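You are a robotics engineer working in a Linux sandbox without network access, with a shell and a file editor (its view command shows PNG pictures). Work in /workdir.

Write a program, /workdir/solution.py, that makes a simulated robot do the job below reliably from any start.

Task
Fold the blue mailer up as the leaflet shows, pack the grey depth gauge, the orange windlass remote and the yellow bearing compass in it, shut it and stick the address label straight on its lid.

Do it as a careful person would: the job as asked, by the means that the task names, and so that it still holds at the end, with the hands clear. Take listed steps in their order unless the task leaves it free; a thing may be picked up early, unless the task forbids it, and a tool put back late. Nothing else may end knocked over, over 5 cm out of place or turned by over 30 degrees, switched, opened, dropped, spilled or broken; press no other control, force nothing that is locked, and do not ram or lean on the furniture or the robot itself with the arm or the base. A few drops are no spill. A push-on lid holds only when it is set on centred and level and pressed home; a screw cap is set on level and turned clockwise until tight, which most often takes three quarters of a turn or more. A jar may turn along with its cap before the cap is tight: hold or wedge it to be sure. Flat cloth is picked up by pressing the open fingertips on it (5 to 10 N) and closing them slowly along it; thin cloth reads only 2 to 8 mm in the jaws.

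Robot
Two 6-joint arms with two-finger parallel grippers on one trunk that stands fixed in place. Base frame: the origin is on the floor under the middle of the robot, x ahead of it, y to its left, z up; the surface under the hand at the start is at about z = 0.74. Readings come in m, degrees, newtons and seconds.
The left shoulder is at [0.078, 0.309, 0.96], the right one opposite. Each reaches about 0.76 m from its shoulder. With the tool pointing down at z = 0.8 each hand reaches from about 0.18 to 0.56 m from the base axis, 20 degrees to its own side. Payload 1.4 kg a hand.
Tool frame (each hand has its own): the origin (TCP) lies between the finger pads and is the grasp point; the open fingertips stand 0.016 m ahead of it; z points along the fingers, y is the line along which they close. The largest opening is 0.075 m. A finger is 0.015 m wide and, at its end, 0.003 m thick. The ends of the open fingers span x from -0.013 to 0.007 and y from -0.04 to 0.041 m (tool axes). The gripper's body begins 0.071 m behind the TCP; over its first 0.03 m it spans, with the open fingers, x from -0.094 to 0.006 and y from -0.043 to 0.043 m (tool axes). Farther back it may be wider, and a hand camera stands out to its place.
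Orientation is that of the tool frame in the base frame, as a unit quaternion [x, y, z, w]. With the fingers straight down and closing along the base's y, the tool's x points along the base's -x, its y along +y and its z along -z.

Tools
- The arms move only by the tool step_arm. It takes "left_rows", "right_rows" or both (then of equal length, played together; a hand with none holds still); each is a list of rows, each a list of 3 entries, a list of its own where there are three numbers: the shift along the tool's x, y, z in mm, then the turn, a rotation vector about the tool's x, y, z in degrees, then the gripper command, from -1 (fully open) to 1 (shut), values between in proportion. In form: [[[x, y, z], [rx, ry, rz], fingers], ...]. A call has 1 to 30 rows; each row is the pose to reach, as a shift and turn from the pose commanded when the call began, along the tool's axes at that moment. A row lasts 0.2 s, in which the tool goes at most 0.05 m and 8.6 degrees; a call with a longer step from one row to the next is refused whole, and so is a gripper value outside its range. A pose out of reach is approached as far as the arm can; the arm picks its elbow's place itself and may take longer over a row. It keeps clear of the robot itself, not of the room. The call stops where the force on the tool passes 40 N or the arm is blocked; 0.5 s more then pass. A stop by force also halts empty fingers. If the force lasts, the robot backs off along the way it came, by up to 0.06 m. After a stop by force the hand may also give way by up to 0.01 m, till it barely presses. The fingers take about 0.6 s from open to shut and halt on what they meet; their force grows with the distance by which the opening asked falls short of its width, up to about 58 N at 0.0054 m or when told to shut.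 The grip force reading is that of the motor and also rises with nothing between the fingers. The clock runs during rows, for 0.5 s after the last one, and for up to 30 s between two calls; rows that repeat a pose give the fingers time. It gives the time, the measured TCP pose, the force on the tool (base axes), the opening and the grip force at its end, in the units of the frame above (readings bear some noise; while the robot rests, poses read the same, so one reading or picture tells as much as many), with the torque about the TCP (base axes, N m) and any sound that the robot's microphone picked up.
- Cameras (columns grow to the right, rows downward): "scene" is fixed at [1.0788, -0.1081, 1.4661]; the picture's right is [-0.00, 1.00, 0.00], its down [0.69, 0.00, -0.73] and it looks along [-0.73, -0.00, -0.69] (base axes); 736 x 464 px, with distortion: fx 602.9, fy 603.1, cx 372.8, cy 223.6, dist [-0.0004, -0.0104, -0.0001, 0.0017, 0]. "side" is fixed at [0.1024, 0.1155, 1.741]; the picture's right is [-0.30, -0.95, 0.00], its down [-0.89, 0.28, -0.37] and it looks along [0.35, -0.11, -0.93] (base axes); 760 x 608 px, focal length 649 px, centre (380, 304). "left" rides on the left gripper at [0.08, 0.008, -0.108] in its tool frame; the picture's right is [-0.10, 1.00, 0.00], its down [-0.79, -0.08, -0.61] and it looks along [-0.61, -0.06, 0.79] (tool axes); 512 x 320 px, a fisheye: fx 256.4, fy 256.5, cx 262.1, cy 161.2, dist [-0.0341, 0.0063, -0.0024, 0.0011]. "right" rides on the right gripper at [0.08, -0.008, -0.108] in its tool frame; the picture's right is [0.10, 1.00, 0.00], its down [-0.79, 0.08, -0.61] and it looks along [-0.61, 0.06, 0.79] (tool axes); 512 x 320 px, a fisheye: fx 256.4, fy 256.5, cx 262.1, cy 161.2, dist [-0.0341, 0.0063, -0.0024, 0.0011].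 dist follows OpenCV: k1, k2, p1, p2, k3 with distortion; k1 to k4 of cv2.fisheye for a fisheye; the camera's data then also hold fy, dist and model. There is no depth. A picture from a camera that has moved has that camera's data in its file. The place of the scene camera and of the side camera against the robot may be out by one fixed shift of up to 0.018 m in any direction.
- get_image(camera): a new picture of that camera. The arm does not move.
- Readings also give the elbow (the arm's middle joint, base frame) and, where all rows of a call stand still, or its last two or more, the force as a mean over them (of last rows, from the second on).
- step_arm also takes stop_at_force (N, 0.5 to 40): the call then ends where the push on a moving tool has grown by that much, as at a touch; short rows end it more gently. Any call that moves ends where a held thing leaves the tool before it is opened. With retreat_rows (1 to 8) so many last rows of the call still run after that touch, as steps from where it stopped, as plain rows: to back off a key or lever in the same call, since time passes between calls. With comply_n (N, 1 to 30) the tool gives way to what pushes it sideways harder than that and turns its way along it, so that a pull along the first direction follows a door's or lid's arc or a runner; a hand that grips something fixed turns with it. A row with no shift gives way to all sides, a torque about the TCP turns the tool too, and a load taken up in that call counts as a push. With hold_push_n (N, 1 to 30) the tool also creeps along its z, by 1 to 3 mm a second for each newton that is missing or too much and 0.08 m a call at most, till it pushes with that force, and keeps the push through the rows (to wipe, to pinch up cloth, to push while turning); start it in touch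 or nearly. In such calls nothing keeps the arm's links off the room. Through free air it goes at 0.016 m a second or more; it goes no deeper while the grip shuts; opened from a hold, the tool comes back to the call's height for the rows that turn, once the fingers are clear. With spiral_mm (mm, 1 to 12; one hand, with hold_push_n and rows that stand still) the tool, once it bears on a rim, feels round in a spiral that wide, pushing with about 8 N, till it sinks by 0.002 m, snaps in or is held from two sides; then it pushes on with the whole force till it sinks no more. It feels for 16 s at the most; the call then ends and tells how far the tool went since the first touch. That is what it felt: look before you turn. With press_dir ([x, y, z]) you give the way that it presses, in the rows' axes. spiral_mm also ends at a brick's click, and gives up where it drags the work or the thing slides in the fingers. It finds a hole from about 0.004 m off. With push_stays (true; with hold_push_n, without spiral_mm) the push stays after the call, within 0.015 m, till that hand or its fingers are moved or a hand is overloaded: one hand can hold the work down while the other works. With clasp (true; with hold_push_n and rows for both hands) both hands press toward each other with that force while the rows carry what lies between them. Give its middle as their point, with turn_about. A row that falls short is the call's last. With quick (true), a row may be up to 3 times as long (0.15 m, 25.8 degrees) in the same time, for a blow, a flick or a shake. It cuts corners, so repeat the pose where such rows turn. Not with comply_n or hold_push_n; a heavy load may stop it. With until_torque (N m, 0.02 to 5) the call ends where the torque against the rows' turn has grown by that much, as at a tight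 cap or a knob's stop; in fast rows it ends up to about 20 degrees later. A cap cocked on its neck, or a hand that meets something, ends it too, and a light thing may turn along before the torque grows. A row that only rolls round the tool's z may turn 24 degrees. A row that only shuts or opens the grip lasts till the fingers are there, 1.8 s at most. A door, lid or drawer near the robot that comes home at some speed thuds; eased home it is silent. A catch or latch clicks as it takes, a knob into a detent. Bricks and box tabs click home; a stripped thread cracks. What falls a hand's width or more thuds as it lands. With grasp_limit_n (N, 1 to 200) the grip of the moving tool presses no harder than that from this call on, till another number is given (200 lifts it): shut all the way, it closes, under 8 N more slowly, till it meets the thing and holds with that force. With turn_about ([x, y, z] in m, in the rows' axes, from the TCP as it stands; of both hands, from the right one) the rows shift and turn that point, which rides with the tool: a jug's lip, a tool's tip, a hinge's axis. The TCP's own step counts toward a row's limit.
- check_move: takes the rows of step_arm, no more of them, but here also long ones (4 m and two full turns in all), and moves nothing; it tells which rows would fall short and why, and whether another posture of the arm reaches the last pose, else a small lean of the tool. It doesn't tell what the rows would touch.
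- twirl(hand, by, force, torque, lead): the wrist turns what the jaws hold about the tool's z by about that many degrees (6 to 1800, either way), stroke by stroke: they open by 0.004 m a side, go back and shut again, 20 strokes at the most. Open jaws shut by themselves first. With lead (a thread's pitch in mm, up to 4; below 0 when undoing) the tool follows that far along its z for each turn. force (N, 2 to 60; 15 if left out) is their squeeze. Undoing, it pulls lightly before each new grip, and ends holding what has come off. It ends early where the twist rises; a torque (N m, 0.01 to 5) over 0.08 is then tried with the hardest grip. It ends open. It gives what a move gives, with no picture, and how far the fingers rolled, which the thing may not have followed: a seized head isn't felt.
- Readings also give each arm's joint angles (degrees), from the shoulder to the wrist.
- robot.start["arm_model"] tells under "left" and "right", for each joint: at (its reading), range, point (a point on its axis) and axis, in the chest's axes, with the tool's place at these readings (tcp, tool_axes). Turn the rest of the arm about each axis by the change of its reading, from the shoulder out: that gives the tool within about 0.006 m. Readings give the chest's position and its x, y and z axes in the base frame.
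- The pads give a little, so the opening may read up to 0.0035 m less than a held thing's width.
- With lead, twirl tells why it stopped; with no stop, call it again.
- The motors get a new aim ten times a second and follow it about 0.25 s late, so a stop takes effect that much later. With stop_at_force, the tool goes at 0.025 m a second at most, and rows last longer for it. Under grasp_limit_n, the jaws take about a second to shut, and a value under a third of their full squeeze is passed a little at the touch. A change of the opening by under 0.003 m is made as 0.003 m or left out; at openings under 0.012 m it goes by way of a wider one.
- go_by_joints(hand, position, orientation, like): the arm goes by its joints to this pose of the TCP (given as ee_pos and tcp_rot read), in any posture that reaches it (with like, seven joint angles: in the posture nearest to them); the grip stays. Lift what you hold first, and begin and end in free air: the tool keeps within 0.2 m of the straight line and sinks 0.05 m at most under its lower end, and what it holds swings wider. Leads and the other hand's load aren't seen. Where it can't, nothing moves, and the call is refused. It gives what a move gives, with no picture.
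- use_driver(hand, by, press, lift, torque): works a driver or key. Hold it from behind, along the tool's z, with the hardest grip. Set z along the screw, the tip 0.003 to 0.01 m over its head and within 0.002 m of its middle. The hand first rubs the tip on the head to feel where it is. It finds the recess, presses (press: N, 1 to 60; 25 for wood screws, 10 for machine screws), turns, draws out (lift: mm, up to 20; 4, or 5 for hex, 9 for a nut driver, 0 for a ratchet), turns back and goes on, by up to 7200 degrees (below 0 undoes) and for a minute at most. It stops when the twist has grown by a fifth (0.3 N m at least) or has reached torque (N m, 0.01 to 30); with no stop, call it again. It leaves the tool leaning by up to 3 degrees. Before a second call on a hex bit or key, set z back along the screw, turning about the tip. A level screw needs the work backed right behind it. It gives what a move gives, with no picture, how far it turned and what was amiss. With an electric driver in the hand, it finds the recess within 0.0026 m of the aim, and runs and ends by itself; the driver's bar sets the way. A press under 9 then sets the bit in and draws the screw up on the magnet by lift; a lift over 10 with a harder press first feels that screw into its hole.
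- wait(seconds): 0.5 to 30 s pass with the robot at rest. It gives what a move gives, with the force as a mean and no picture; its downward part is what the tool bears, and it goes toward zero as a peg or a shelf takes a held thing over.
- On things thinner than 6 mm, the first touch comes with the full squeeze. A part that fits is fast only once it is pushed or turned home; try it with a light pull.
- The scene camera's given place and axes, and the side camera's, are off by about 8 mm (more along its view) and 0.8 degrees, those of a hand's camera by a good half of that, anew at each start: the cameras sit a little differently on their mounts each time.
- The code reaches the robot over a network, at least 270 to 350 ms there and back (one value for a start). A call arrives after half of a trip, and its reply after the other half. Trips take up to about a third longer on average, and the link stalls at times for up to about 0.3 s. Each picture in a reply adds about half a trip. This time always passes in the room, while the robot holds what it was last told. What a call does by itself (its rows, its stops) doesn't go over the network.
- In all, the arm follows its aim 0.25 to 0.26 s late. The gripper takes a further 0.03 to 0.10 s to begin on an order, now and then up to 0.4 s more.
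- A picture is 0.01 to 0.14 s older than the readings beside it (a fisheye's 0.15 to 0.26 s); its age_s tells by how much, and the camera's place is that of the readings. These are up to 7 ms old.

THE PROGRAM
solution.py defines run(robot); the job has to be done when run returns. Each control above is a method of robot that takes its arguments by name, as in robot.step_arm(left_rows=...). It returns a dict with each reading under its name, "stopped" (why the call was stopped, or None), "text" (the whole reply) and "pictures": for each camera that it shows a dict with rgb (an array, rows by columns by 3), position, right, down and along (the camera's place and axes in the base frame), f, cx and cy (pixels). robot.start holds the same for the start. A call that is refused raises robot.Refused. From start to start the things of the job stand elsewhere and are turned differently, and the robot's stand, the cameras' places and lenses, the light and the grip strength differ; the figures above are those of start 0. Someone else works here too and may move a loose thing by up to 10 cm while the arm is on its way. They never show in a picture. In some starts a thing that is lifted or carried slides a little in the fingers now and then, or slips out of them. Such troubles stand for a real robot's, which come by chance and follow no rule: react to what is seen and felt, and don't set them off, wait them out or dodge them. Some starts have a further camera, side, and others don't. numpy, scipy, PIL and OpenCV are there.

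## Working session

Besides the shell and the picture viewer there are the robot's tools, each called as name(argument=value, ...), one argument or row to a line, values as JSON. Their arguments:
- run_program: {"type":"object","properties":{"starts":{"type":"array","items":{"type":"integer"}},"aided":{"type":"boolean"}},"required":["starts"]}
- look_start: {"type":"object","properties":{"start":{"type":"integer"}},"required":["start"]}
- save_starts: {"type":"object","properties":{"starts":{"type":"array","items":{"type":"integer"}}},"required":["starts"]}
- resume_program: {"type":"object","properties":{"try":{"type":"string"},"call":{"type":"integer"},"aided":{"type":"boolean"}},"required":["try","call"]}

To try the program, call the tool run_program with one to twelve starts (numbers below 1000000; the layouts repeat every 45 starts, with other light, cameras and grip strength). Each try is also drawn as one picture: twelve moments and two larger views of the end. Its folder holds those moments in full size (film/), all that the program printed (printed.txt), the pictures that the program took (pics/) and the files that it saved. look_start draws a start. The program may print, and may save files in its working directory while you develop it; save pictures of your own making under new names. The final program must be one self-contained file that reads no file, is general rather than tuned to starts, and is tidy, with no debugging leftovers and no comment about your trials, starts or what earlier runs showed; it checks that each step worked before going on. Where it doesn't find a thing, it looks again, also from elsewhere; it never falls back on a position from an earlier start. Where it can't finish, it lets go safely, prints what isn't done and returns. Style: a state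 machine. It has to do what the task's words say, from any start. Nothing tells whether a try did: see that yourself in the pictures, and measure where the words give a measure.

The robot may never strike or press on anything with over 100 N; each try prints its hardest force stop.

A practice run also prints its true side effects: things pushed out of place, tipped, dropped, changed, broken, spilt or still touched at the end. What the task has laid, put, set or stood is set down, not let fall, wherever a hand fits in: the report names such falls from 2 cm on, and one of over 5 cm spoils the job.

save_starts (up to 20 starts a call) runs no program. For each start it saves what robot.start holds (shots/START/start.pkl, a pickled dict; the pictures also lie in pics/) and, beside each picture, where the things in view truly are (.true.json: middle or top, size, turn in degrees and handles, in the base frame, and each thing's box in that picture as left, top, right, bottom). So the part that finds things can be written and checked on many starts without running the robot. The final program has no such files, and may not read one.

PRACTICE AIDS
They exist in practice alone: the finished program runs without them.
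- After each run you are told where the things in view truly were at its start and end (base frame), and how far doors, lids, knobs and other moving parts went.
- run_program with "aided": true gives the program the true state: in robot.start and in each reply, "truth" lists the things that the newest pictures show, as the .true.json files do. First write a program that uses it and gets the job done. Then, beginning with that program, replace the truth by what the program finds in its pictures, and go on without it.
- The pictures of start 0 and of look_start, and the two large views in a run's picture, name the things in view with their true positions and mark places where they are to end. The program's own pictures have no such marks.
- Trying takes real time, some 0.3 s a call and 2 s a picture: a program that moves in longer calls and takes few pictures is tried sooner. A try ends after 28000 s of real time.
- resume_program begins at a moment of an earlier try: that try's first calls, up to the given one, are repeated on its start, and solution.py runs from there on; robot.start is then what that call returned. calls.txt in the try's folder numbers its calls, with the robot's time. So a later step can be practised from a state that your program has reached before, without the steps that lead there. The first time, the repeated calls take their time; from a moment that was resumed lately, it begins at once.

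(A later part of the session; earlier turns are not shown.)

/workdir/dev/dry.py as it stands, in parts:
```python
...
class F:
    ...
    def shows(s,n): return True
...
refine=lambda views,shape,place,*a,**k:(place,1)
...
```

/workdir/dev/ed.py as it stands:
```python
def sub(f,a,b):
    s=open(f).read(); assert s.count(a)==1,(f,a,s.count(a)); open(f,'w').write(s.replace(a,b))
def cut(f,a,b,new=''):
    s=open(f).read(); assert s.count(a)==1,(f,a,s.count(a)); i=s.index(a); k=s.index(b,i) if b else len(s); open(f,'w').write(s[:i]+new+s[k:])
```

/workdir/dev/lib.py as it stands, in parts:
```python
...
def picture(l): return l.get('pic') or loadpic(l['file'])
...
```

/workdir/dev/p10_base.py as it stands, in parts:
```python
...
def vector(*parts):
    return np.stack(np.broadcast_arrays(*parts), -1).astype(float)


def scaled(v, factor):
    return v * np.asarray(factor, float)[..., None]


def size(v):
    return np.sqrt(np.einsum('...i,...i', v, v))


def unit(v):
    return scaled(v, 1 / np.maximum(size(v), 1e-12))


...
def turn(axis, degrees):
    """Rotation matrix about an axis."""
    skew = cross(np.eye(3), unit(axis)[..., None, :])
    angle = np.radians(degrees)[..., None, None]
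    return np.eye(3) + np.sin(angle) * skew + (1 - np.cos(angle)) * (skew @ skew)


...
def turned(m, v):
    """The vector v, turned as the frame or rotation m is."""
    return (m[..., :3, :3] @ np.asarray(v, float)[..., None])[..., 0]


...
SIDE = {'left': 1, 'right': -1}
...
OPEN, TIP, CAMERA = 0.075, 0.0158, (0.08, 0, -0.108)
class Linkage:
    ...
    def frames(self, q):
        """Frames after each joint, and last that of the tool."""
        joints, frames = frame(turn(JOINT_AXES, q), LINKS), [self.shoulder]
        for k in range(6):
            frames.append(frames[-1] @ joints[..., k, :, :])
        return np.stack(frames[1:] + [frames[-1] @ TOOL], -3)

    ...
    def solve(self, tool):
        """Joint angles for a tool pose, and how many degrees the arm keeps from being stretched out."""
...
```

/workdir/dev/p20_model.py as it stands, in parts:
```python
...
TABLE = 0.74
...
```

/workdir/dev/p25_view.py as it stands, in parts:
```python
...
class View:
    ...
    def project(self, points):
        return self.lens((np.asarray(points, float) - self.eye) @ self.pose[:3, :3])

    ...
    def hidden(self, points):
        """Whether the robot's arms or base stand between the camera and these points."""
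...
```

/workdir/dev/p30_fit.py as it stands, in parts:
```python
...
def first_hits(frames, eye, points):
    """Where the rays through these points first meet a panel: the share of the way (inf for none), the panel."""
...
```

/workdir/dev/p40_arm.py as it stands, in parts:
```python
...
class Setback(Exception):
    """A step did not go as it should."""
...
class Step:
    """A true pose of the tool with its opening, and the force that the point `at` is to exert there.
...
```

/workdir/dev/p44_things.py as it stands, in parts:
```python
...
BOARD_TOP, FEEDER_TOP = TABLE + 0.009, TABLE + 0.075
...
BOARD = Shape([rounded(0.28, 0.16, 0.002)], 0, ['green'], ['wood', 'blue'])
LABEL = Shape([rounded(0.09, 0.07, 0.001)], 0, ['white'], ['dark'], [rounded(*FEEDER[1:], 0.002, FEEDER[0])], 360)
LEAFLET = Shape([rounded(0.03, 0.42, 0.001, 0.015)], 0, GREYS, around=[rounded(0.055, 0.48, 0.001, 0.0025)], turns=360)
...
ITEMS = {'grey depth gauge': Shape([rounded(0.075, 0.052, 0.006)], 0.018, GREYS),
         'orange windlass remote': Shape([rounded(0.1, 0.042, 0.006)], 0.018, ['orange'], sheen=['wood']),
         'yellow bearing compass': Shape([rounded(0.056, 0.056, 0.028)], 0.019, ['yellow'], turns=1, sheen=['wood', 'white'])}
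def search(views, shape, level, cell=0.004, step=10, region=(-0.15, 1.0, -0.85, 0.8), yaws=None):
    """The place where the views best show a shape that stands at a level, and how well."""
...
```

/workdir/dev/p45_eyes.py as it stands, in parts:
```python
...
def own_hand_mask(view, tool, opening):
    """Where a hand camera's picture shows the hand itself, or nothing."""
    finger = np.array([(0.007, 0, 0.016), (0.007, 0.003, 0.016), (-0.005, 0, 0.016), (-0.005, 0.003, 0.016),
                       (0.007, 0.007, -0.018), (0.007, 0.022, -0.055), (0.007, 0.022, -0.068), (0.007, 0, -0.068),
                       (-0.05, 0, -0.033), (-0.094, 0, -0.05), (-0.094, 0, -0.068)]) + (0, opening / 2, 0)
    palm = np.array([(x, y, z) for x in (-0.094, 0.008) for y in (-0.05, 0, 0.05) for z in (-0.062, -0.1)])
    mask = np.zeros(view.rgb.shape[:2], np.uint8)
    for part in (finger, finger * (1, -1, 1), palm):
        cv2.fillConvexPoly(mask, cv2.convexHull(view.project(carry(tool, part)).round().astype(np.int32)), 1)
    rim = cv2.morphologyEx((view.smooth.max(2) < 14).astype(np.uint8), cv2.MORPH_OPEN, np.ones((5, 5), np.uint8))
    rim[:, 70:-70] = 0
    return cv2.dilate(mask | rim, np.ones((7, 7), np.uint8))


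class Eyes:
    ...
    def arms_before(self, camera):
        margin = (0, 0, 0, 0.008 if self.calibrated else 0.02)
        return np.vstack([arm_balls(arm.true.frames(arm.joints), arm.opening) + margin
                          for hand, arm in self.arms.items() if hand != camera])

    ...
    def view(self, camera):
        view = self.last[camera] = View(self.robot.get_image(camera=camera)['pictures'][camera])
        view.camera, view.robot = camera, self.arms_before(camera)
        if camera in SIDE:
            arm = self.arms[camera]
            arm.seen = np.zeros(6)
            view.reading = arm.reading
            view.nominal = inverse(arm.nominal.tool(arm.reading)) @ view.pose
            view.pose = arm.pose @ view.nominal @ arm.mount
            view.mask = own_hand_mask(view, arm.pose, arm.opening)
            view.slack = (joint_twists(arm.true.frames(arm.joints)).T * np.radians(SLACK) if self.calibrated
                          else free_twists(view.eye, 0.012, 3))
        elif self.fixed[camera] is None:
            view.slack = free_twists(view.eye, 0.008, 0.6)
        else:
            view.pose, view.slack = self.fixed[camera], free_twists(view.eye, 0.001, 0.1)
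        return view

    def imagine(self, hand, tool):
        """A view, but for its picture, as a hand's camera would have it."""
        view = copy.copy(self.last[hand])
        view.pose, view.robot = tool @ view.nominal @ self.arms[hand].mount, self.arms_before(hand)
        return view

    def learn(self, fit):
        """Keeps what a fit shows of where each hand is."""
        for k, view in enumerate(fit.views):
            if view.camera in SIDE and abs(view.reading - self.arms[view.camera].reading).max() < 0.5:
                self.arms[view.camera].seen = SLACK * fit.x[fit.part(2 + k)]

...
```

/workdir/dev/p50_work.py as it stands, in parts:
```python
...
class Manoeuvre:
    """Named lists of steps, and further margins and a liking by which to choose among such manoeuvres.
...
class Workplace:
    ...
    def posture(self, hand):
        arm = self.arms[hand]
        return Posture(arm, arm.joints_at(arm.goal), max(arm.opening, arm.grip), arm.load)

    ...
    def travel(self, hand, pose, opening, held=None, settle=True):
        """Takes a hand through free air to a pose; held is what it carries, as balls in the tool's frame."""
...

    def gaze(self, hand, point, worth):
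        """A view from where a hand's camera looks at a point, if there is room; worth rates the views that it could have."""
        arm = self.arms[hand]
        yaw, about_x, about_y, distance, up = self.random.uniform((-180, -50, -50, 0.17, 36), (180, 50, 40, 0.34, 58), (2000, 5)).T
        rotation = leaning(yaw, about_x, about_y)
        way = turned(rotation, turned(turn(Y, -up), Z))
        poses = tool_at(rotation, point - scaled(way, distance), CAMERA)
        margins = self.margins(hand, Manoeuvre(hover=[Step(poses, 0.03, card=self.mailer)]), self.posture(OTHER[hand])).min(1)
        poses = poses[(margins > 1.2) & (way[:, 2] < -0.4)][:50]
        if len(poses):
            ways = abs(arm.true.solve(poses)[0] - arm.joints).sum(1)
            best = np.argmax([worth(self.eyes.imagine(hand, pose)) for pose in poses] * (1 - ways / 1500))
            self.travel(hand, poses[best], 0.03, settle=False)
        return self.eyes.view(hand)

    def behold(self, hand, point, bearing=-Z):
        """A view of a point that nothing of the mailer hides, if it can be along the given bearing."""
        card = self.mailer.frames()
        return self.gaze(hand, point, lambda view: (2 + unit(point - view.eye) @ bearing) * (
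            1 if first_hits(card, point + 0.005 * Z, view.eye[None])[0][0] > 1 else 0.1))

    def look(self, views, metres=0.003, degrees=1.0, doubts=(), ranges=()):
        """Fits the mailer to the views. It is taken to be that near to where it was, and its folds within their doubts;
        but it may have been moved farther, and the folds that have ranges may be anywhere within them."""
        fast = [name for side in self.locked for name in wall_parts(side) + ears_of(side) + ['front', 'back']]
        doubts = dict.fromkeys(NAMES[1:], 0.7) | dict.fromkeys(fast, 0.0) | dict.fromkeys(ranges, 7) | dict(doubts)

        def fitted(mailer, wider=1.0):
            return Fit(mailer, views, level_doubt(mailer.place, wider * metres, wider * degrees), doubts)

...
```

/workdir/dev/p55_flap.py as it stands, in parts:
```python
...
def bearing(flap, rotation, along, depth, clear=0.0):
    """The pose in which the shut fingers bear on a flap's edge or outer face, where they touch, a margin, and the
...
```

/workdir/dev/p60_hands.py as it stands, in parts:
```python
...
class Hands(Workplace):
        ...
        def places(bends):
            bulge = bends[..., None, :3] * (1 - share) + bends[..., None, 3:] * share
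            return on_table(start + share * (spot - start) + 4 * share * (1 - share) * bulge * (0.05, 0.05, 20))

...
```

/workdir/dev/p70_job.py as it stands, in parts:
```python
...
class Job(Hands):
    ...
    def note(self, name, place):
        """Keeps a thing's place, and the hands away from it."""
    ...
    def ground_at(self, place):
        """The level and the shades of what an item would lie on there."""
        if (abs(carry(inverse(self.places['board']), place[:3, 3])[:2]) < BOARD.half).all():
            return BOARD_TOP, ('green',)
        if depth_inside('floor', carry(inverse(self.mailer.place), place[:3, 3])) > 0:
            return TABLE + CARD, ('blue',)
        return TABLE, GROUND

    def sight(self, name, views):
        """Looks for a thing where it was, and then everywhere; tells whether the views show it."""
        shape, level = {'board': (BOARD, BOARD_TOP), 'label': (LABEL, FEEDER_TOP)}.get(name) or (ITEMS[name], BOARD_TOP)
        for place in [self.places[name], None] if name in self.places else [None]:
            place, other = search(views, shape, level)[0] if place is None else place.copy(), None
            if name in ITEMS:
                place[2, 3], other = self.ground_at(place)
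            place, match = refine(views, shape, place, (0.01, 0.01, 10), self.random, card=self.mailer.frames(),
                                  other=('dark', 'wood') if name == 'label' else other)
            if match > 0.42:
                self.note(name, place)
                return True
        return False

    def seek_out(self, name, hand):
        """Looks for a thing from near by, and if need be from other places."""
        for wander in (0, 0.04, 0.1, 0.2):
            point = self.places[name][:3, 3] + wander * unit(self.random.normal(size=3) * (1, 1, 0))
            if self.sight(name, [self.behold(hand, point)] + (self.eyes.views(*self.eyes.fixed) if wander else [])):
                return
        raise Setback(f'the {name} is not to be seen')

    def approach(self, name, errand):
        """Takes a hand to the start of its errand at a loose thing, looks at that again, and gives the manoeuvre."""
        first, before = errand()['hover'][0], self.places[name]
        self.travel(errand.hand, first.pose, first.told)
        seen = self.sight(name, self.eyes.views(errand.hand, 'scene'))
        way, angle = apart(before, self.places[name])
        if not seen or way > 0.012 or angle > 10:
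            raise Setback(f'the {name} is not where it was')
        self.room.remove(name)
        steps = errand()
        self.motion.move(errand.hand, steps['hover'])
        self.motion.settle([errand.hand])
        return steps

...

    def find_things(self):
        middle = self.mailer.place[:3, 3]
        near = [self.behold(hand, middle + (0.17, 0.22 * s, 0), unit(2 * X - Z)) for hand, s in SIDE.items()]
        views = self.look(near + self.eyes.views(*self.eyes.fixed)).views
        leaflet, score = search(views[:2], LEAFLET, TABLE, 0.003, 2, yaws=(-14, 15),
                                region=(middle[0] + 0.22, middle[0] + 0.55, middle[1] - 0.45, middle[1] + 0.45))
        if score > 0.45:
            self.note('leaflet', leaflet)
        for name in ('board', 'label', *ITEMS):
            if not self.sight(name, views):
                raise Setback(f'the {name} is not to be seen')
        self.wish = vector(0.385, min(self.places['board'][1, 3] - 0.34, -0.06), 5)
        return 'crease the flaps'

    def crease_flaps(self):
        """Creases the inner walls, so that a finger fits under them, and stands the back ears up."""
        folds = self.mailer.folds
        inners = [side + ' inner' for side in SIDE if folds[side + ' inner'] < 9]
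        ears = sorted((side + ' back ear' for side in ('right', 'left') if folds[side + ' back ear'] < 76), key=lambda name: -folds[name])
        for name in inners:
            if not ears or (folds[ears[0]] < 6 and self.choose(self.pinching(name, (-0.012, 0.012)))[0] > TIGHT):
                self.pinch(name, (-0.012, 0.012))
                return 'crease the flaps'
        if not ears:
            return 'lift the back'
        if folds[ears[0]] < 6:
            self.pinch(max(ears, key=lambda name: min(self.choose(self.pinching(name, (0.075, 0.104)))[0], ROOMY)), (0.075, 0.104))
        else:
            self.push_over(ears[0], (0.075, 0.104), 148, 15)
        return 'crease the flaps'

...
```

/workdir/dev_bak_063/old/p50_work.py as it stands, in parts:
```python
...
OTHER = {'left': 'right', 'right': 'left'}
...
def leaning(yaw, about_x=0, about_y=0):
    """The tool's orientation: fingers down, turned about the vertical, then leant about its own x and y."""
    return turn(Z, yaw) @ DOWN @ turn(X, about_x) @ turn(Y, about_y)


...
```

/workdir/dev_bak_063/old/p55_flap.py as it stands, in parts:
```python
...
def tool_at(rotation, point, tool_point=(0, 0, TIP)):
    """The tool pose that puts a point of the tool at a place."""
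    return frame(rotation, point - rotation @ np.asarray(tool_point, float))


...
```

```bash
cd /workdir/dev; python3 - <<'E'
from ed import *
sub('p45_eyes.py','''    """Where a hand camera's picture shows the hand itself, or nothing."""''','''    """Where a hand camera's picture shows the hand itself."""''')
sub('p45_eyes.py','''    mask = np.zeros(view.rgb.shape[:2], np.uint8)
    for part''','''    mask = np.zeros(view.size[::-1], np.uint8)
    for part''')
sub('p45_eyes.py','''    rim = cv2.morphologyEx((view.smooth.max(2) < 14).astype(np.uint8), cv2.MORPH_OPEN, np.ones((5, 5), np.uint8))
    rim[:, 70:-70] = 0
    return cv2.dilate(mask | rim, np.ones((7, 7), np.uint8))
''','''    return cv2.dilate(mask, np.ones((7, 7), np.uint8))


def rim_mask(view):
    """The black corners of a fisheye's picture."""
    rim = cv2.morphologyEx((view.smooth.max(2) < 14).astype(np.uint8), cv2.MORPH_OPEN, np.ones((5, 5), np.uint8))
    rim[:, 70:-70] = 0
    return cv2.dilate(rim, np.ones((7, 7), np.uint8))
''')
sub('p45_eyes.py',"view.mask = own_hand_mask(view, arm.pose, arm.opening)","view.mask = own_hand_mask(view, arm.pose, arm.opening) | rim_mask(view)")
cut('p45_eyes.py',"    def imagine(","    def learn(",'''    def imagine(self, hand, tools, opening):
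        """The views, but for their pictures, that a hand's camera would have at these poses of the tool."""
        views, robot = [copy.copy(self.last[hand]) for _ in tools], self.arms_before(hand)
        for view, tool in zip(views, tools):
            view.pose, view.robot = tool @ view.nominal @ self.arms[hand].mount, robot
            view.mask = own_hand_mask(view, tool, opening) if view is views[0] else views[0].mask
        return views

''')
cut('p50_work.py',"    def gaze(","    def look(",'''    def gaze(self, hand, point, worth):
        """A view from where a hand's camera looks at a point, if there is room; worth rates the views that it could have."""
        arm, opening = self.arms[hand], 0.02
        yaw, about_x, about_y, distance, off = self.random.uniform((-180, -50, -50, 0.19, 12), (180, 50, 40, 0.36, 42), (2000, 5)).T
        rotation = leaning(yaw, about_x, about_y)
        way = turned(rotation, turned(turn(Y, -off), Z))
        poses = tool_at(rotation, point - scaled(way, distance), CAMERA)
        margins = self.margins(hand, Manoeuvre(hover=[Step(poses, opening, card=self.mailer)]), self.posture(OTHER[hand])).min(1)
        poses = poses[(margins > 1.2) & (way[:, 2] < -0.4)][:50]
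        if len(poses):
            ways = abs(arm.true.solve(poses)[0] - arm.joints).sum(1)
            best = np.argmax([worth(view) for view in self.eyes.imagine(hand, poses, opening)] * (1 - ways / 1500))
            self.travel(hand, poses[best], opening, settle=False)
        return self.eyes.view(hand)

    def behold(self, hand, point, bearing=-Z, radius=0.05):
        """A free view of what lies round a point, if it can be along the given bearing."""
        card, ring = self.mailer.frames(), point + 0.005 * Z + radius * np.vstack([turned(turn(Z, np.arange(0, 360, 45)), X), 0 * X])

        def worth(view):
            seen = view.shows(view.project(ring), 20) & ~view.hidden(ring) & (first_hits(card, view.eye, ring)[0] > 0.995)
            return (2 + unit(point - view.eye) @ bearing) * (0.1 + seen.mean())

        return self.gaze(hand, point, worth)

''')
cut('p70_job.py',"    def sight(","    def approach(",'''    def sight(self, name, views):
        """Looks for a thing where it was, then round about, then everywhere; tells whether the views show it."""
        shape, level = {'board': (BOARD, BOARD_TOP), 'label': (LABEL, FEEDER_TOP)}.get(name) or (ITEMS[name], BOARD_TOP)

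        def guesses():
            if name in self.places:
                yield self.places[name].copy()
            for known in [name] + ['board'] * (name in ITEMS):
                if known in self.places:
                    x, y = self.places[known][:2, 3]
                    yield search(views, shape, level, region=(x - 0.16, x + 0.16, y - 0.14, y + 0.14))[0]
            yield search(views, shape, level)[0]

        for place in guesses():
            other = ('dark', 'wood') if name == 'label' else None
            if name in ITEMS:
                place[2, 3], other = self.ground_at(place)
            place, match = refine(views, shape, place, (0.01, 0.01, 10), self.random, card=self.mailer.frames(), other=other)
            if match > 0.42:
                self.note(name, place)
                return True
        return False

    def seek_out(self, name, hand, point=None):
        """Looks for a thing from near where it was, and if need be from other places."""
        point = self.places[name][:3, 3] if point is None else point
        for wander in (0, 0.04, 0.1, 0.2):
            view = self.behold(hand, point + wander * unit(self.random.normal(size=3) * (1, 1, 0)))
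            if self.sight(name, [view] + (self.eyes.views(*self.eyes.fixed) if wander else [])):
                return
        raise Setback(f'the {name} is not to be seen')

''')
cut('p70_job.py',"    def find_things(","    def crease_flaps(",'''    def find_things(self):
        middle, fixed = self.mailer.place[:3, 3], self.eyes.views(*self.eyes.fixed)
        ahead = [self.behold(hand, middle + (0.33, 0.1 * s, 0), unit(2 * X - Z), 0.1) for hand, s in SIDE.items()]
        aside = {hand: middle + (0.17, 0.31 * s, 0) for hand, s in SIDE.items()}
        views = self.look(ahead + [self.behold(hand, aside[hand], radius=0.1) for hand in SIDE] + fixed).views
        leaflet, score = search(views[:4], LEAFLET, TABLE, 0.003, 2, yaws=(-14, 15),
                                region=(middle[0] + 0.22, middle[0] + 0.55, middle[1] - 0.45, middle[1] + 0.45))
        if score > 0.45:
            self.note('leaflet', leaflet)
        for name in ('board', 'label', *ITEMS):
            hand = 'right' if name == 'label' else 'left'
            if not self.sight(name, views):
                self.seek_out(name, hand, self.places['board'][:3, 3] if name in ITEMS else aside[hand])
        self.wish = vector(0.385, min(self.places['board'][1, 3] - 0.34, -0.06), 5)
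        return 'crease the flaps'

''')
E
cat dry.py | cut -c1-240; cat p55_flap.py
```

```text
from lib import *
import multiprocessing as mp, sys
TH=pickle.load(open('things.pkl','rb')); PEEK=False
class Nobody:
    dry=1
    class Refused(Exception): pass
    def __init__(s,i): s.start=start(i)
def order(s,tool,**k):
    s.robot.n+=1; s.reply=dict(s.reply,stopped=None,text='')
    for h,a in s.arms.items():
        if tool=='step_arm' and h+'_rows' in k:
            a.reading=a.goal.copy(); j=s.robot.job
            a.opening=max(a.grip,a.opening if j.carrier==h and a.grip==0 and j.item else 0)
            if k.get('rate')==1.5: s.clicks+=1
Motion.order=order
_play=Motion.play
def play(s,paths,**k):
    _play(s,paths,**k)
    for h,p in paths.items():
        if p[-1].told!=p[-1].opening: s.arms[h].opening=float(p[-1].opening)
    if k.get('grasp_limit_n')==6: s.clicks+=1
Motion.play=play
class F:
    quality=1
    def shows(s,n): return True
class Dry(Dev):
    def survey(j):
        i=j.i=I[0]; T=truth(i); B,m,L,q,c=TH[i]
        j.mailer=Mailer(on_table((*T['blue mailer']['centre'][:2],T['blue mailer']['yaw']+90))); j.eyes.calibrated=True
        for h in SIDE:
            v=j.eyes.last[h]=View(j.eyes.robot.start['pictures'][h]); v.camera=h; v.nominal=inverse(j.arms[h].nominal.tool(j.arms[h].reading))@v.pose
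        j.eyes.view=lambda c:j.eyes.imagine(c,j.arms[c].pose) if c in SIDE else None
        if i in(3,16,21): L=frame(np.eye(3),({3:.69,16:.635,21:.635}[i],-.05,TABLE))
        j.note('board',B); j.note('leaflet',L); t=T['address label']; j.note('label',frame(turn(Z,t['yaw']+90),(*t['centre'][:2],FEEDER_TOP)))
        for n in ITEMS: j.note(n,frame(turn(Z,T[n]['yaw']),(*T[n]['centre'][:2],BOARD_TOP)))
        j.wish=vector(0.385,min(B[1,3]-0.34,-0.06),5)
        if len(sys.argv)>3:
            j.mailer=Mailer(on_table((.37,min(B[1,3]-.25,0),0)),{n:90. for n in NAMES[1:] if 'wing' not in n and n not in('lid','tuck')}|{'front':88,'back':88.5,'left top':80,'right top':80,'left inner':100,'right inner':100}); j.locked=lis
        return 'crease the flaps'
    def look(j,views,*a,**k): f=F(); f.views=views; return f
    def sight(j,name,views): j.note(name,j.places[name]); return True
    def grasp(j,hand,steps,force=25,thinnest=0): Job.grasp(j,hand,steps,force,-1)
refine=lambda views,shape,place,*a,**k:(place,1)
freeze=lambda j:None
I=[0]; OUT=[None]
def P(*a): LINES.append(' '.join(str(x) for x in a)); print(LINES[-1],file=OUT[0],flush=True)
import lib; lib.P=P; lib.refine=refine; lib.freeze=freeze; lib.PEEK=False
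def one(i):
    I[0]=i; LINES.clear(); t=time.process_time(); OUT[0]=open('/workdir/dev/dry/%d.txt'%i,'w')
    j,state,sets=drive(Nobody(i),cls=Dry,until=sys.argv[2] if len(sys.argv)>2 else 'done',patience=5)
    return '%d %s calls %d slides %d cpu %.0f %s'%(i,state,j.motion.robot.n,sum('slide True' in l for l in LINES),time.process_time()-t,sets)
if __name__=='__main__':
    with mp.Pool(2) as pool:
        for r in pool.imap(one,eval(sys.argv[1])): print(r,flush=True)


# ---------------------------------------------------------------- ways to fold a flap
# Each of these builds a manoeuvre from a few numbers, or a stack of manoeuvres from arrays of them.

FINGER_RIM = np.array([(x, side * np.interp(-z, (-0.016, 0, 0.03, 0.055), (0.0025, 0.004, 0.012, 0.022)), z)
                       for z in np.arange(TIP, -0.05, -0.003) for x in (0.007, z - 0.021) for side in (1, -1)])
CREASE_MOMENTS, TABLE_FRICTION = (0.6, 1.1), 0.6


def depth_inside(name, points, way=None):
    """How far points of the flat blank lie inside a panel, or how far it is from them to its outline along a way."""
    bounds = BOUNDS[NAMES.index(name)]
    bounds = bounds[size(bounds[:, :2]) > 0]
    depths = bounds[:, 2] - points[..., :2] @ bounds[:, :2].T
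    if way is not None:
        depths = depths / np.maximum(way[..., :2] @ bounds[:, :2].T, 0.01)
    return depths.min(-1)


class Flap:
    """A panel's own frame: x runs out from its crease, y along the crease, z out of its inner face."""

    def __init__(self, mailer, name):
        _, point, axis, outline = PANELS[name]
        self.flat = frame(np.array([cross(Z, axis), -axis, Z]).T, point)
        self.frame, self.name = mailer.panel(name) @ self.flat, name
        self.axes, self.run = self.frame[:3, :3], -axis.sum()
        own = (outline - point[:2]) @ self.flat[:2, :2]
        self.length, self.moment = own[:, 0].max(), CREASE_MOMENTS[abs(axis).argmax()] * np.ptp(own[:, 1])
        self.middle = self.run * own[:, 1].mean()

    def point(self, along, out, up=0.0):
        """along is the blank's u or v, whichever runs along the crease."""
        return carry(self.frame, vector(out, self.run * along, up))

    def folding(self, degrees):
        """The motion of the flap when it is folded further."""
        return hinge(self.frame[:3, 3], -self.axes[:, 1], degrees)

    def inside(self, along, out, way=None):
        return depth_inside(self.name, carry(self.flat, vector(out, self.run * along, 0)),
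                            None if way is None else turned(self.flat, way))


def corner(lean):
    """The x of the fingertip's corner that leads when the tool leans about its y."""
    return 0.0005 - 0.0055 * np.tanh(lean / 3)


def sign(x):
    return np.where(x < 0, -1.0, 1.0)


def backed_off(pose, distance):
    return pose @ shift(0, 0, -distance)


def edge_pinch(mailer, name, along, flip, lean, top):
    """Lifts a flap by top degrees: one fingertip bears down on its crease while the other squeezes its edge."""
    flap, flip, press, rest = Flap(mailer.folded({name: 0}), name), sign(flip), 17, mailer.folds[name]
    span = flap.length * math.cos(math.radians(rest)) + 0.004
    touch = [n for n in NAMES if CARRIED[NAMES.index(n), NAMES.index(name)]]

    def step(angle=0, out=0.0, tilt=0, height=0.0, force=0.0, share=0.0, told=None, card=None, opening=span):
        rotation = flap.axes @ turn(Y, math.degrees(CARD / span) + tilt) @ leaning(-90 * flip, 0, lean)
        foot = flap.point(along, opening - 0.005 + out, height - CARD / 2)
        pose = flap.folding(angle) @ tool_at(rotation, foot, vector(corner(lean), flip * opening / 2, TIP))
        at = carry(pose, vector(corner(lean), flip * opening * (share - 0.5), TIP))
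        return Step(pose, opening, -force * Z, at, card, touch, told)

    if rest < 3:
        hover = step(0, 0.005, 3, 0.015, card=mailer)
        land = [step(0, 0.005, 3), step(0, 0.005, 3, 0, 2, 1), step(0, -0.001, 3, 0, 0.5, 1), step(force=3, share=0.5),
                step(force=press, share=0.15, card=mailer)]
    else:
        wide = min(span + 0.01, OPEN)
        hover = step(height=0.015 + flap.length * math.sin(math.radians(rest)), card=mailer, opening=wide)
        land = [step(0, 0, -2, 0.002, opening=wide), step(0, 0, -2, 0.002, press, card=mailer, opening=wide)]
    return Manoeuvre(
        liking=top / 60 - (lean / 50) ** 2, hover=[hover], land=land,
        squeeze=[step(force=press, share=0.15 * (rest < 3), told=span / 2)] * 3,
        lift=[step(top * k / 12, force=press, told=span / 2, card=mailer if k % 6 == 0 else None) for k in range(1, 13)],
        leave=[step(top, force=press / 2, told=OPEN), step(top, told=OPEN, card=mailer),
               step(top, height=0.035 + 0.6 * flap.length * math.sin(math.radians(rest)), told=OPEN, card=mailer)])


def springs_to(top):
    """Where a crease comes to rest after it was held at top degrees for a while."""
    return 0.59 * top - 4


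def bending(mailer, *legs):
    """The mailer's states on the way through these folds, each with the share of its full moment that each crease has."""
    rest, most, now, states = dict(mailer.folds), dict(mailer.folds), mailer.folds, []
    for leg in legs:
        count = 1 + int(max(abs(angle - now[name]) for name, angle in leg.items()) / 24)
        for share in np.arange(1, count + 1) / count:
            state = mailer.folded(now | {name: now[name] + share * (angle - now[name]) for name, angle in leg.items()})
            for name, angle in state.folds.items():
                most[name] = max(most[name], angle)
                rest[name] = min(max(rest[name], springs_to(most[name])), angle)
                state.efforts[name] = (angle - rest[name]) / 42
            states.append(state)
        now = states[-1].folds
    return states


def crank(mailer, name, creases, fold, ease, press, along, out, slant, flip, gap=0.022):
    """Takes a flap by its faces and leads it through the states of fold and of ease, bearing down meanwhile.

    creases are those that bend, from the flap inward; the last one takes the downward push.
    """
    first, touch, heading = Flap(mailer, name), [name], turn(Z, slant)
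    depth = np.clip(first.inside(along, out, heading[..., 0]), 0, 0.06)
    held = tool_at(heading @ turn(Y, 90) @ leaning(90 * sign(flip)), vector(out, first.run * along, 0))

    def step(state, loaded=True, opening=CARD, told=0, back=0.0):
        pose = Flap(state, name).frame @ backed_off(held, back)
        if not loaded:
            return Step(pose, opening, card=state, touch=touch, told=told)
        outer, root = Flap(state, creases[0]), Flap(state, creases[-1])
        at, foot = (f.point((pose[..., :3, 3] - f.frame[:3, 3]) @ f.axes[:, 1] * f.run, 0) for f in (outer, root))
        own, inner = (state.efforts[f.name] * f.moment for f in (outer, root))
        down = -press * max(state.efforts.values()) * Z
        return Step(pose, opening, (inner - own) / root.length * root.axes[:, 2] + down, at, state, touch, told,
                    cross(foot - at, down) - own * outer.axes[:, 1])

    last = (fold + ease)[-1]
    return Manoeuvre(
        margins=[(first.inside(along, out) - 0.008) / 0.005, (0.045 - depth) / 0.015],
        hover=[Step(first.frame @ backed_off(held, depth + 0.014), gap, card=mailer)],
        enter=[step(mailer, False, gap, gap)], shut=[Step(first.frame @ held, CARD, told=0)] * 2,
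        work=[step(state) for state in fold], ease=[step(state) for state in ease],
        leave=[step(last, False, gap, gap, back) for back in (0, 0, depth + 0.016)])


def bearing(flap, rotation, along, depth, clear=0.0):
    """The pose in which the shut fingers bear on a flap's edge or outer face, where they touch, a margin, and the
    way that their side runs there. They reach past the edge by depth, or as far as the table lets them."""
    local = flap.axes.T @ rotation
    past = local[..., 2, 2] < 0
    down = unit(vector(np.where(past, local[..., 0, 2], -1), 0, local[..., 2, 2] * past))
    away = vector(np.maximum(-down[..., 2], 1e-3), 0, np.minimum(down[..., 0], -0.05))
    rim = (FINGER_RIM - (0, 0, TIP)) @ np.swapaxes(local, -1, -2)

    def touching(reach):
        tip = vector(flap.length, flap.run * along, 0) + scaled(down, reach)
        points = rim + tip[..., None, :]
        needed = np.minimum((-CARD / 2 - points[..., 2]) / away[..., 2:], (flap.length - points[..., 0]) / away[..., :1]).max(-1)
        return tip + scaled(away, needed + clear), needed

    (short, _), (tip, needed) = touching(depth - 0.008), touching(depth)
    ramp = turned(flap.axes, unit(tip - short))
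    sunk = TABLE - 0.001 - carry(flap.frame, tip)[..., 2] - (rim @ flap.axes[2]).min(-1)
    pose = frame(position=scaled(ramp, np.maximum(sunk, 0) / np.minimum(ramp[..., 2], -0.3))) @ flap.frame @ tool_at(local, tip)
    contact = flap.point(along, flap.length - depth * np.clip(local[..., 2, 2] * 4, 0, 1))
    return pose, contact, np.minimum((-away[..., 2] - 0.3) / 0.35, (0.02 - needed) / 0.008), ramp


def crease_force(state, name, crease, contact):
    """The force at a point of a panel that just bends a crease."""
    flap, root = Flap(state, name), Flap(state, crease)
    lever = (contact - root.frame[:3, 3]) @ flap.axes[:, 0]
    return scaled(flap.axes[:, 2], root.moment / np.maximum(lever, 0.02))


def push(states, name, crease, along, depth, *angles):
    """Folds a crease through the states, the shut fingers behind a flap; angles are those of the tool at the start and end.

    A flap that leads another crease curls up by itself unless the fingers come under it at a shallow slope.
    The front wall grows stiffer toward the end, where it bends its flat ears back against the side walls.
    """
    begin, end, touch, margins, ramps = np.array(angles[:3]), np.array(angles[3:]), [name], [], []
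    folds = [state.folds[crease] for state in states]

    def step(state, clear=0.0, effort=0.0):
        share = (state.folds[crease] - folds[0]) / (max(folds) - folds[0])
        rotation = states[0].place[:3, :3] @ leaning(*(begin + share * (end - begin)))
        pose, contact, margin, ramp = bearing(Flap(state, name), rotation, along, depth, clear)
        margins.append(margin), ramps.append(ramp[..., 2])
        return Step(pose, 0, effort * crease_force(state, name, crease, contact), contact, state, touch)

    enter, leave = step(states[0], 0.006), step(states[-1], 0.008)
    fold = [step(state, 0, min(1, (angle - folds[0]) / 28) + (name == 'front') * max(0, angle - 135) / 7)
            for state, angle in zip(states[:-1], folds)]
    ease = [step(state, 0, (state.folds[crease] - folds[-1]) / (max(folds) - folds[-1]))
            for state in states[-3::-1] if state.folds[crease] > folds[-1]]
    shallow = (ramps[0] + 0.92) / 0.16 if name != crease else 2
    return Manoeuvre(
        margins=[np.min(margins, 0), shallow], liking=-(abs(end - begin).sum(0) / 300) ** 2,
        hover=[Step(backed_off(enter.pose, depth + 0.014), 0, card=states[0], touch=touch)], enter=[enter], fold=fold,
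        leave=ease + [leave, Step(backed_off(leave.pose, depth + 0.016), 0, card=states[-1], touch=touch)])


def wall_parts(side):
    return [side + part for part in (' outer', ' top', ' inner')]


def ears_of(side):
    return [side + ' front ear', side + ' back ear']


def roll(mailer, side, along, lean, tilt):
    """Rolls a raised side wall over the ears and squeezes it shut; one finger leads it and the other backs it.

    The leading fingertip first pushes close to the narrow top strip, so that both of the strip's creases give.
    Their springs then share the bend, which takes the tabs down into their slots.
    """
    outer, top, inner = parts = wall_parts(side)
    flip, base, gap = SIDE[side], Flap(mailer.folded({outer: 0}), outer), 0.034
    rest, touch = np.array([mailer.folds[name] for name in parts]), parts + ears_of(side)

    def state(folds):
        return mailer.folded(dict(zip(parts, folds)))

    def turned_by(degrees):
        return base.axes @ turn(Y, degrees) @ leaning(-90 * flip, 0, lean)

    def leading(folds, out, push, opening=gap, clear=0.0):
        folds = np.maximum(folds, rest)
        card = state(folds)
        flap = Flap(card, inner)
        contact = flap.point(along, out, -CARD / 2 - clear)
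        pose = tool_at(turned_by(np.maximum(tilt, min(112 - folds.sum(), 48))), contact,
                       vector(corner(lean), -flip * (opening / 2 + np.interp(folds.sum(), (150, 190), (0.003, 0.001))), TIP))
        return Step(pose, opening, push * unit(flap.axes[:, 2] - 0.3 * (folds.sum() > 160) * base.axes[:, 0]), contact, card, touch)

    def combing(height, share, folds, opening=gap, down=0.0, told=None, cant=0.0):
        back = base.point(along, CARD / 2, height - CARD / 2)
        pose = tool_at(turned_by(share * tilt - cant), back, vector(corner(lean), flip * opening / 2, TIP))
        return Step(pose, opening, -down * Z - 0.8 * (told is None) * base.axes[:, 0], None, state(folds), touch, told)

    enter, home, thick = leading(rest, 0.016, 0, 0.048, 0.007), (90, 85, 95), 0.0098
    bend = [leading((angle, 0, rest[2] + 3), 0.016, push, opening) for angle, push, opening in
            ((0, 0, 0.048), (60, 0.4, 0.041), (75, 0.7, gap))]
    bend += [leading(folds, out, push) for folds, out, push in (
        ((90, 6, 28), 0.016, 1.8), ((90, 14, 38), 0.016, 3.6), ((90, 30, 43), 0.016, 3.6), ((90, 48, 46), 0.018, 3.2),
        ((90, 64, 48), 0.024, 2.6))]
    return Manoeuvre(
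        liking=-((lean + 25) / 50) ** 2 - ((tilt - 24) / 25) ** 2 + 5 * along, snug=0.3,
        hover=[Step(backed_off(enter.pose, 0.035), enter.opening, card=mailer, touch=touch)], enter=[enter], bend=bend,
        comb=[combing(height, share, folds, down=down) for height, share, folds, down in (
            (0.047, 0.7, (90, 70, 48), 3), (0.042, 0.3, (90, 85, 48), 4), (0.03, 0, (90, 98, 50), 4), (0.015, 0, (90, 98, 58), 3))],
        squeeze=[combing(0.015, 0, folds, opening, 1, cant=1) for opening, folds in ((0.025, (90, 90, 75)), (0.017, home))],
        shut=[combing(0.015, 0, home, thick, told=0, cant=cant) for cant in (1, 1, 5, 5)],
        drag=[combing(height, 0, home, thick, down, 0, 2) for height, down in ((0.015, 0), (0.013, 8), (0.009, 14))],
        leave=[combing(height, 0, home, 0.026, told=0.026) for height in (0.012, 0.012, 0.09)])


def seat(mailer, side, along, flip, askew, lean, opening):
    """Presses on the top of a rolled wall with both fingertips, each across it."""
    touch = wall_parts(side) + ears_of(side)
    ridge = Flap(mailer, side + ' top').point(along, 0.0045, -CARD / 2)
    rotation = mailer.place[:3, :3] @ leaning(90 * sign(flip) + askew, 0, lean)

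    def step(up=0.0, force=0.0):
        return Step(tool_at(rotation, ridge + up * Z), opening, -force * Z, None, mailer, touch)

    return Manoeuvre(
        liking=-(askew / 25) ** 2 - (lean / 20) ** 2 - (along / 0.03) ** 2 + 8 * opening,
        hover=[step(0.02)], enter=[step(0.002)], work=[step(0, 6), step(-0.001, 18), step(-0.002, 28)], leave=[step(), step(0.03)])


def bear_down(states, pushes, press, u, v, yaw, lean, opening):
    """Holds the mailer down with both fingertips on one of the panels that lie flat through all the states.

    Only the friction under the fingertips keeps the worker's pushes from swivelling the mailer about them.
    """
    flat = np.all([state.frames()[:, 2, 2] > 0.99 for state in states], 0)
    panels = [name for name in ('floor', 'back', 'lid', 'left outer', 'right outer') if flat[NAMES.index(name)]]
    pose = states[0].place @ tool_at(leaning(yaw, 0, lean), vector(u, v, CARD), vector(corner(lean), 0, TIP))
    across = scaled(turned(turn(Z, yaw), Y)[..., :2], opening / 2 + 0.002)
    tips = vector(u, v) + np.array([across, -across])
    inside = np.max([depth_inside(name, tips).min(0) for name in panels], 0)
    swivel = np.max([abs(cross(step.at - pose[..., :3, 3], step.force)[..., 2] + step.moment[2])
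                     for step in pushes if step.force[2] > -0.7 * size(step.force)], 0, initial=0)
    return Manoeuvre(
        margins=[(inside - 0.003) / 0.006, 2 - 2 * swivel / (TABLE_FRICTION * press * opening / 2)], liking=-0.1 * (abs(v) > 0.1),
        hover=[Step(shift(0, 0, 0.025) @ pose, opening, card=states[0])], enter=[Step(pose, opening)], shut=[],
        work=[Step(pose, opening, -press * Z, card=state, touch=panels) for state in states],
        leave=[Step(pose, opening), Step(shift(0, 0, 0.025) @ pose, opening, card=states[-1])])


def wall_grip(states, side, press, along, depth, lean, flip):
    """Takes the mailer by a finished wall, and carries it or holds it down through the states."""
    first, last = states[0], states[-1]
    if side == 'front':
        touch, thick, yaw, spot = [side], CARD, 0, vector(-0.0625, along, 0.07 - depth)
    else:
        touch = wall_parts(side) + ears_of(side)
        thick, yaw, spot = 0.0095, 90, vector(along, SIDE[side] * 0.1, 0.07 - depth)
    held = tool_at(leaning(yaw + 90 * sign(flip), 0, lean), spot)

    def step(card, opening=thick, told=0, up=0.0, down=0.0):
        return Step(card.place @ shift(0, 0, up) @ held, opening, -down * Z, None, card, touch, told)

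    return Manoeuvre(
        liking=-(lean / 60) ** 2,
        hover=[step(first, 0.03, 0.03, depth + 0.02)], enter=[step(first, 0.03, 0.03)], shut=[step(first)] * 2,
        work=[step(state, down=press) for state in states],
        leave=[step(last), step(last, 0.03, 0.03), step(last, 0.03, 0.03), step(last, 0.03, 0.03, depth + 0.02)])


def stroke(mailer, name, crease, top, end, press, *grip, gap=0.022):
    """Cranks a crease to top degrees by a flap, and eases it back to end."""
    states = bending(mailer, {crease: top}, {crease: end})
    count = 1 + int(np.argmax([state.folds[crease] for state in states]))
    return crank(mailer, name, [crease], states[:count], states[count:], press, *grip, gap=gap)
```

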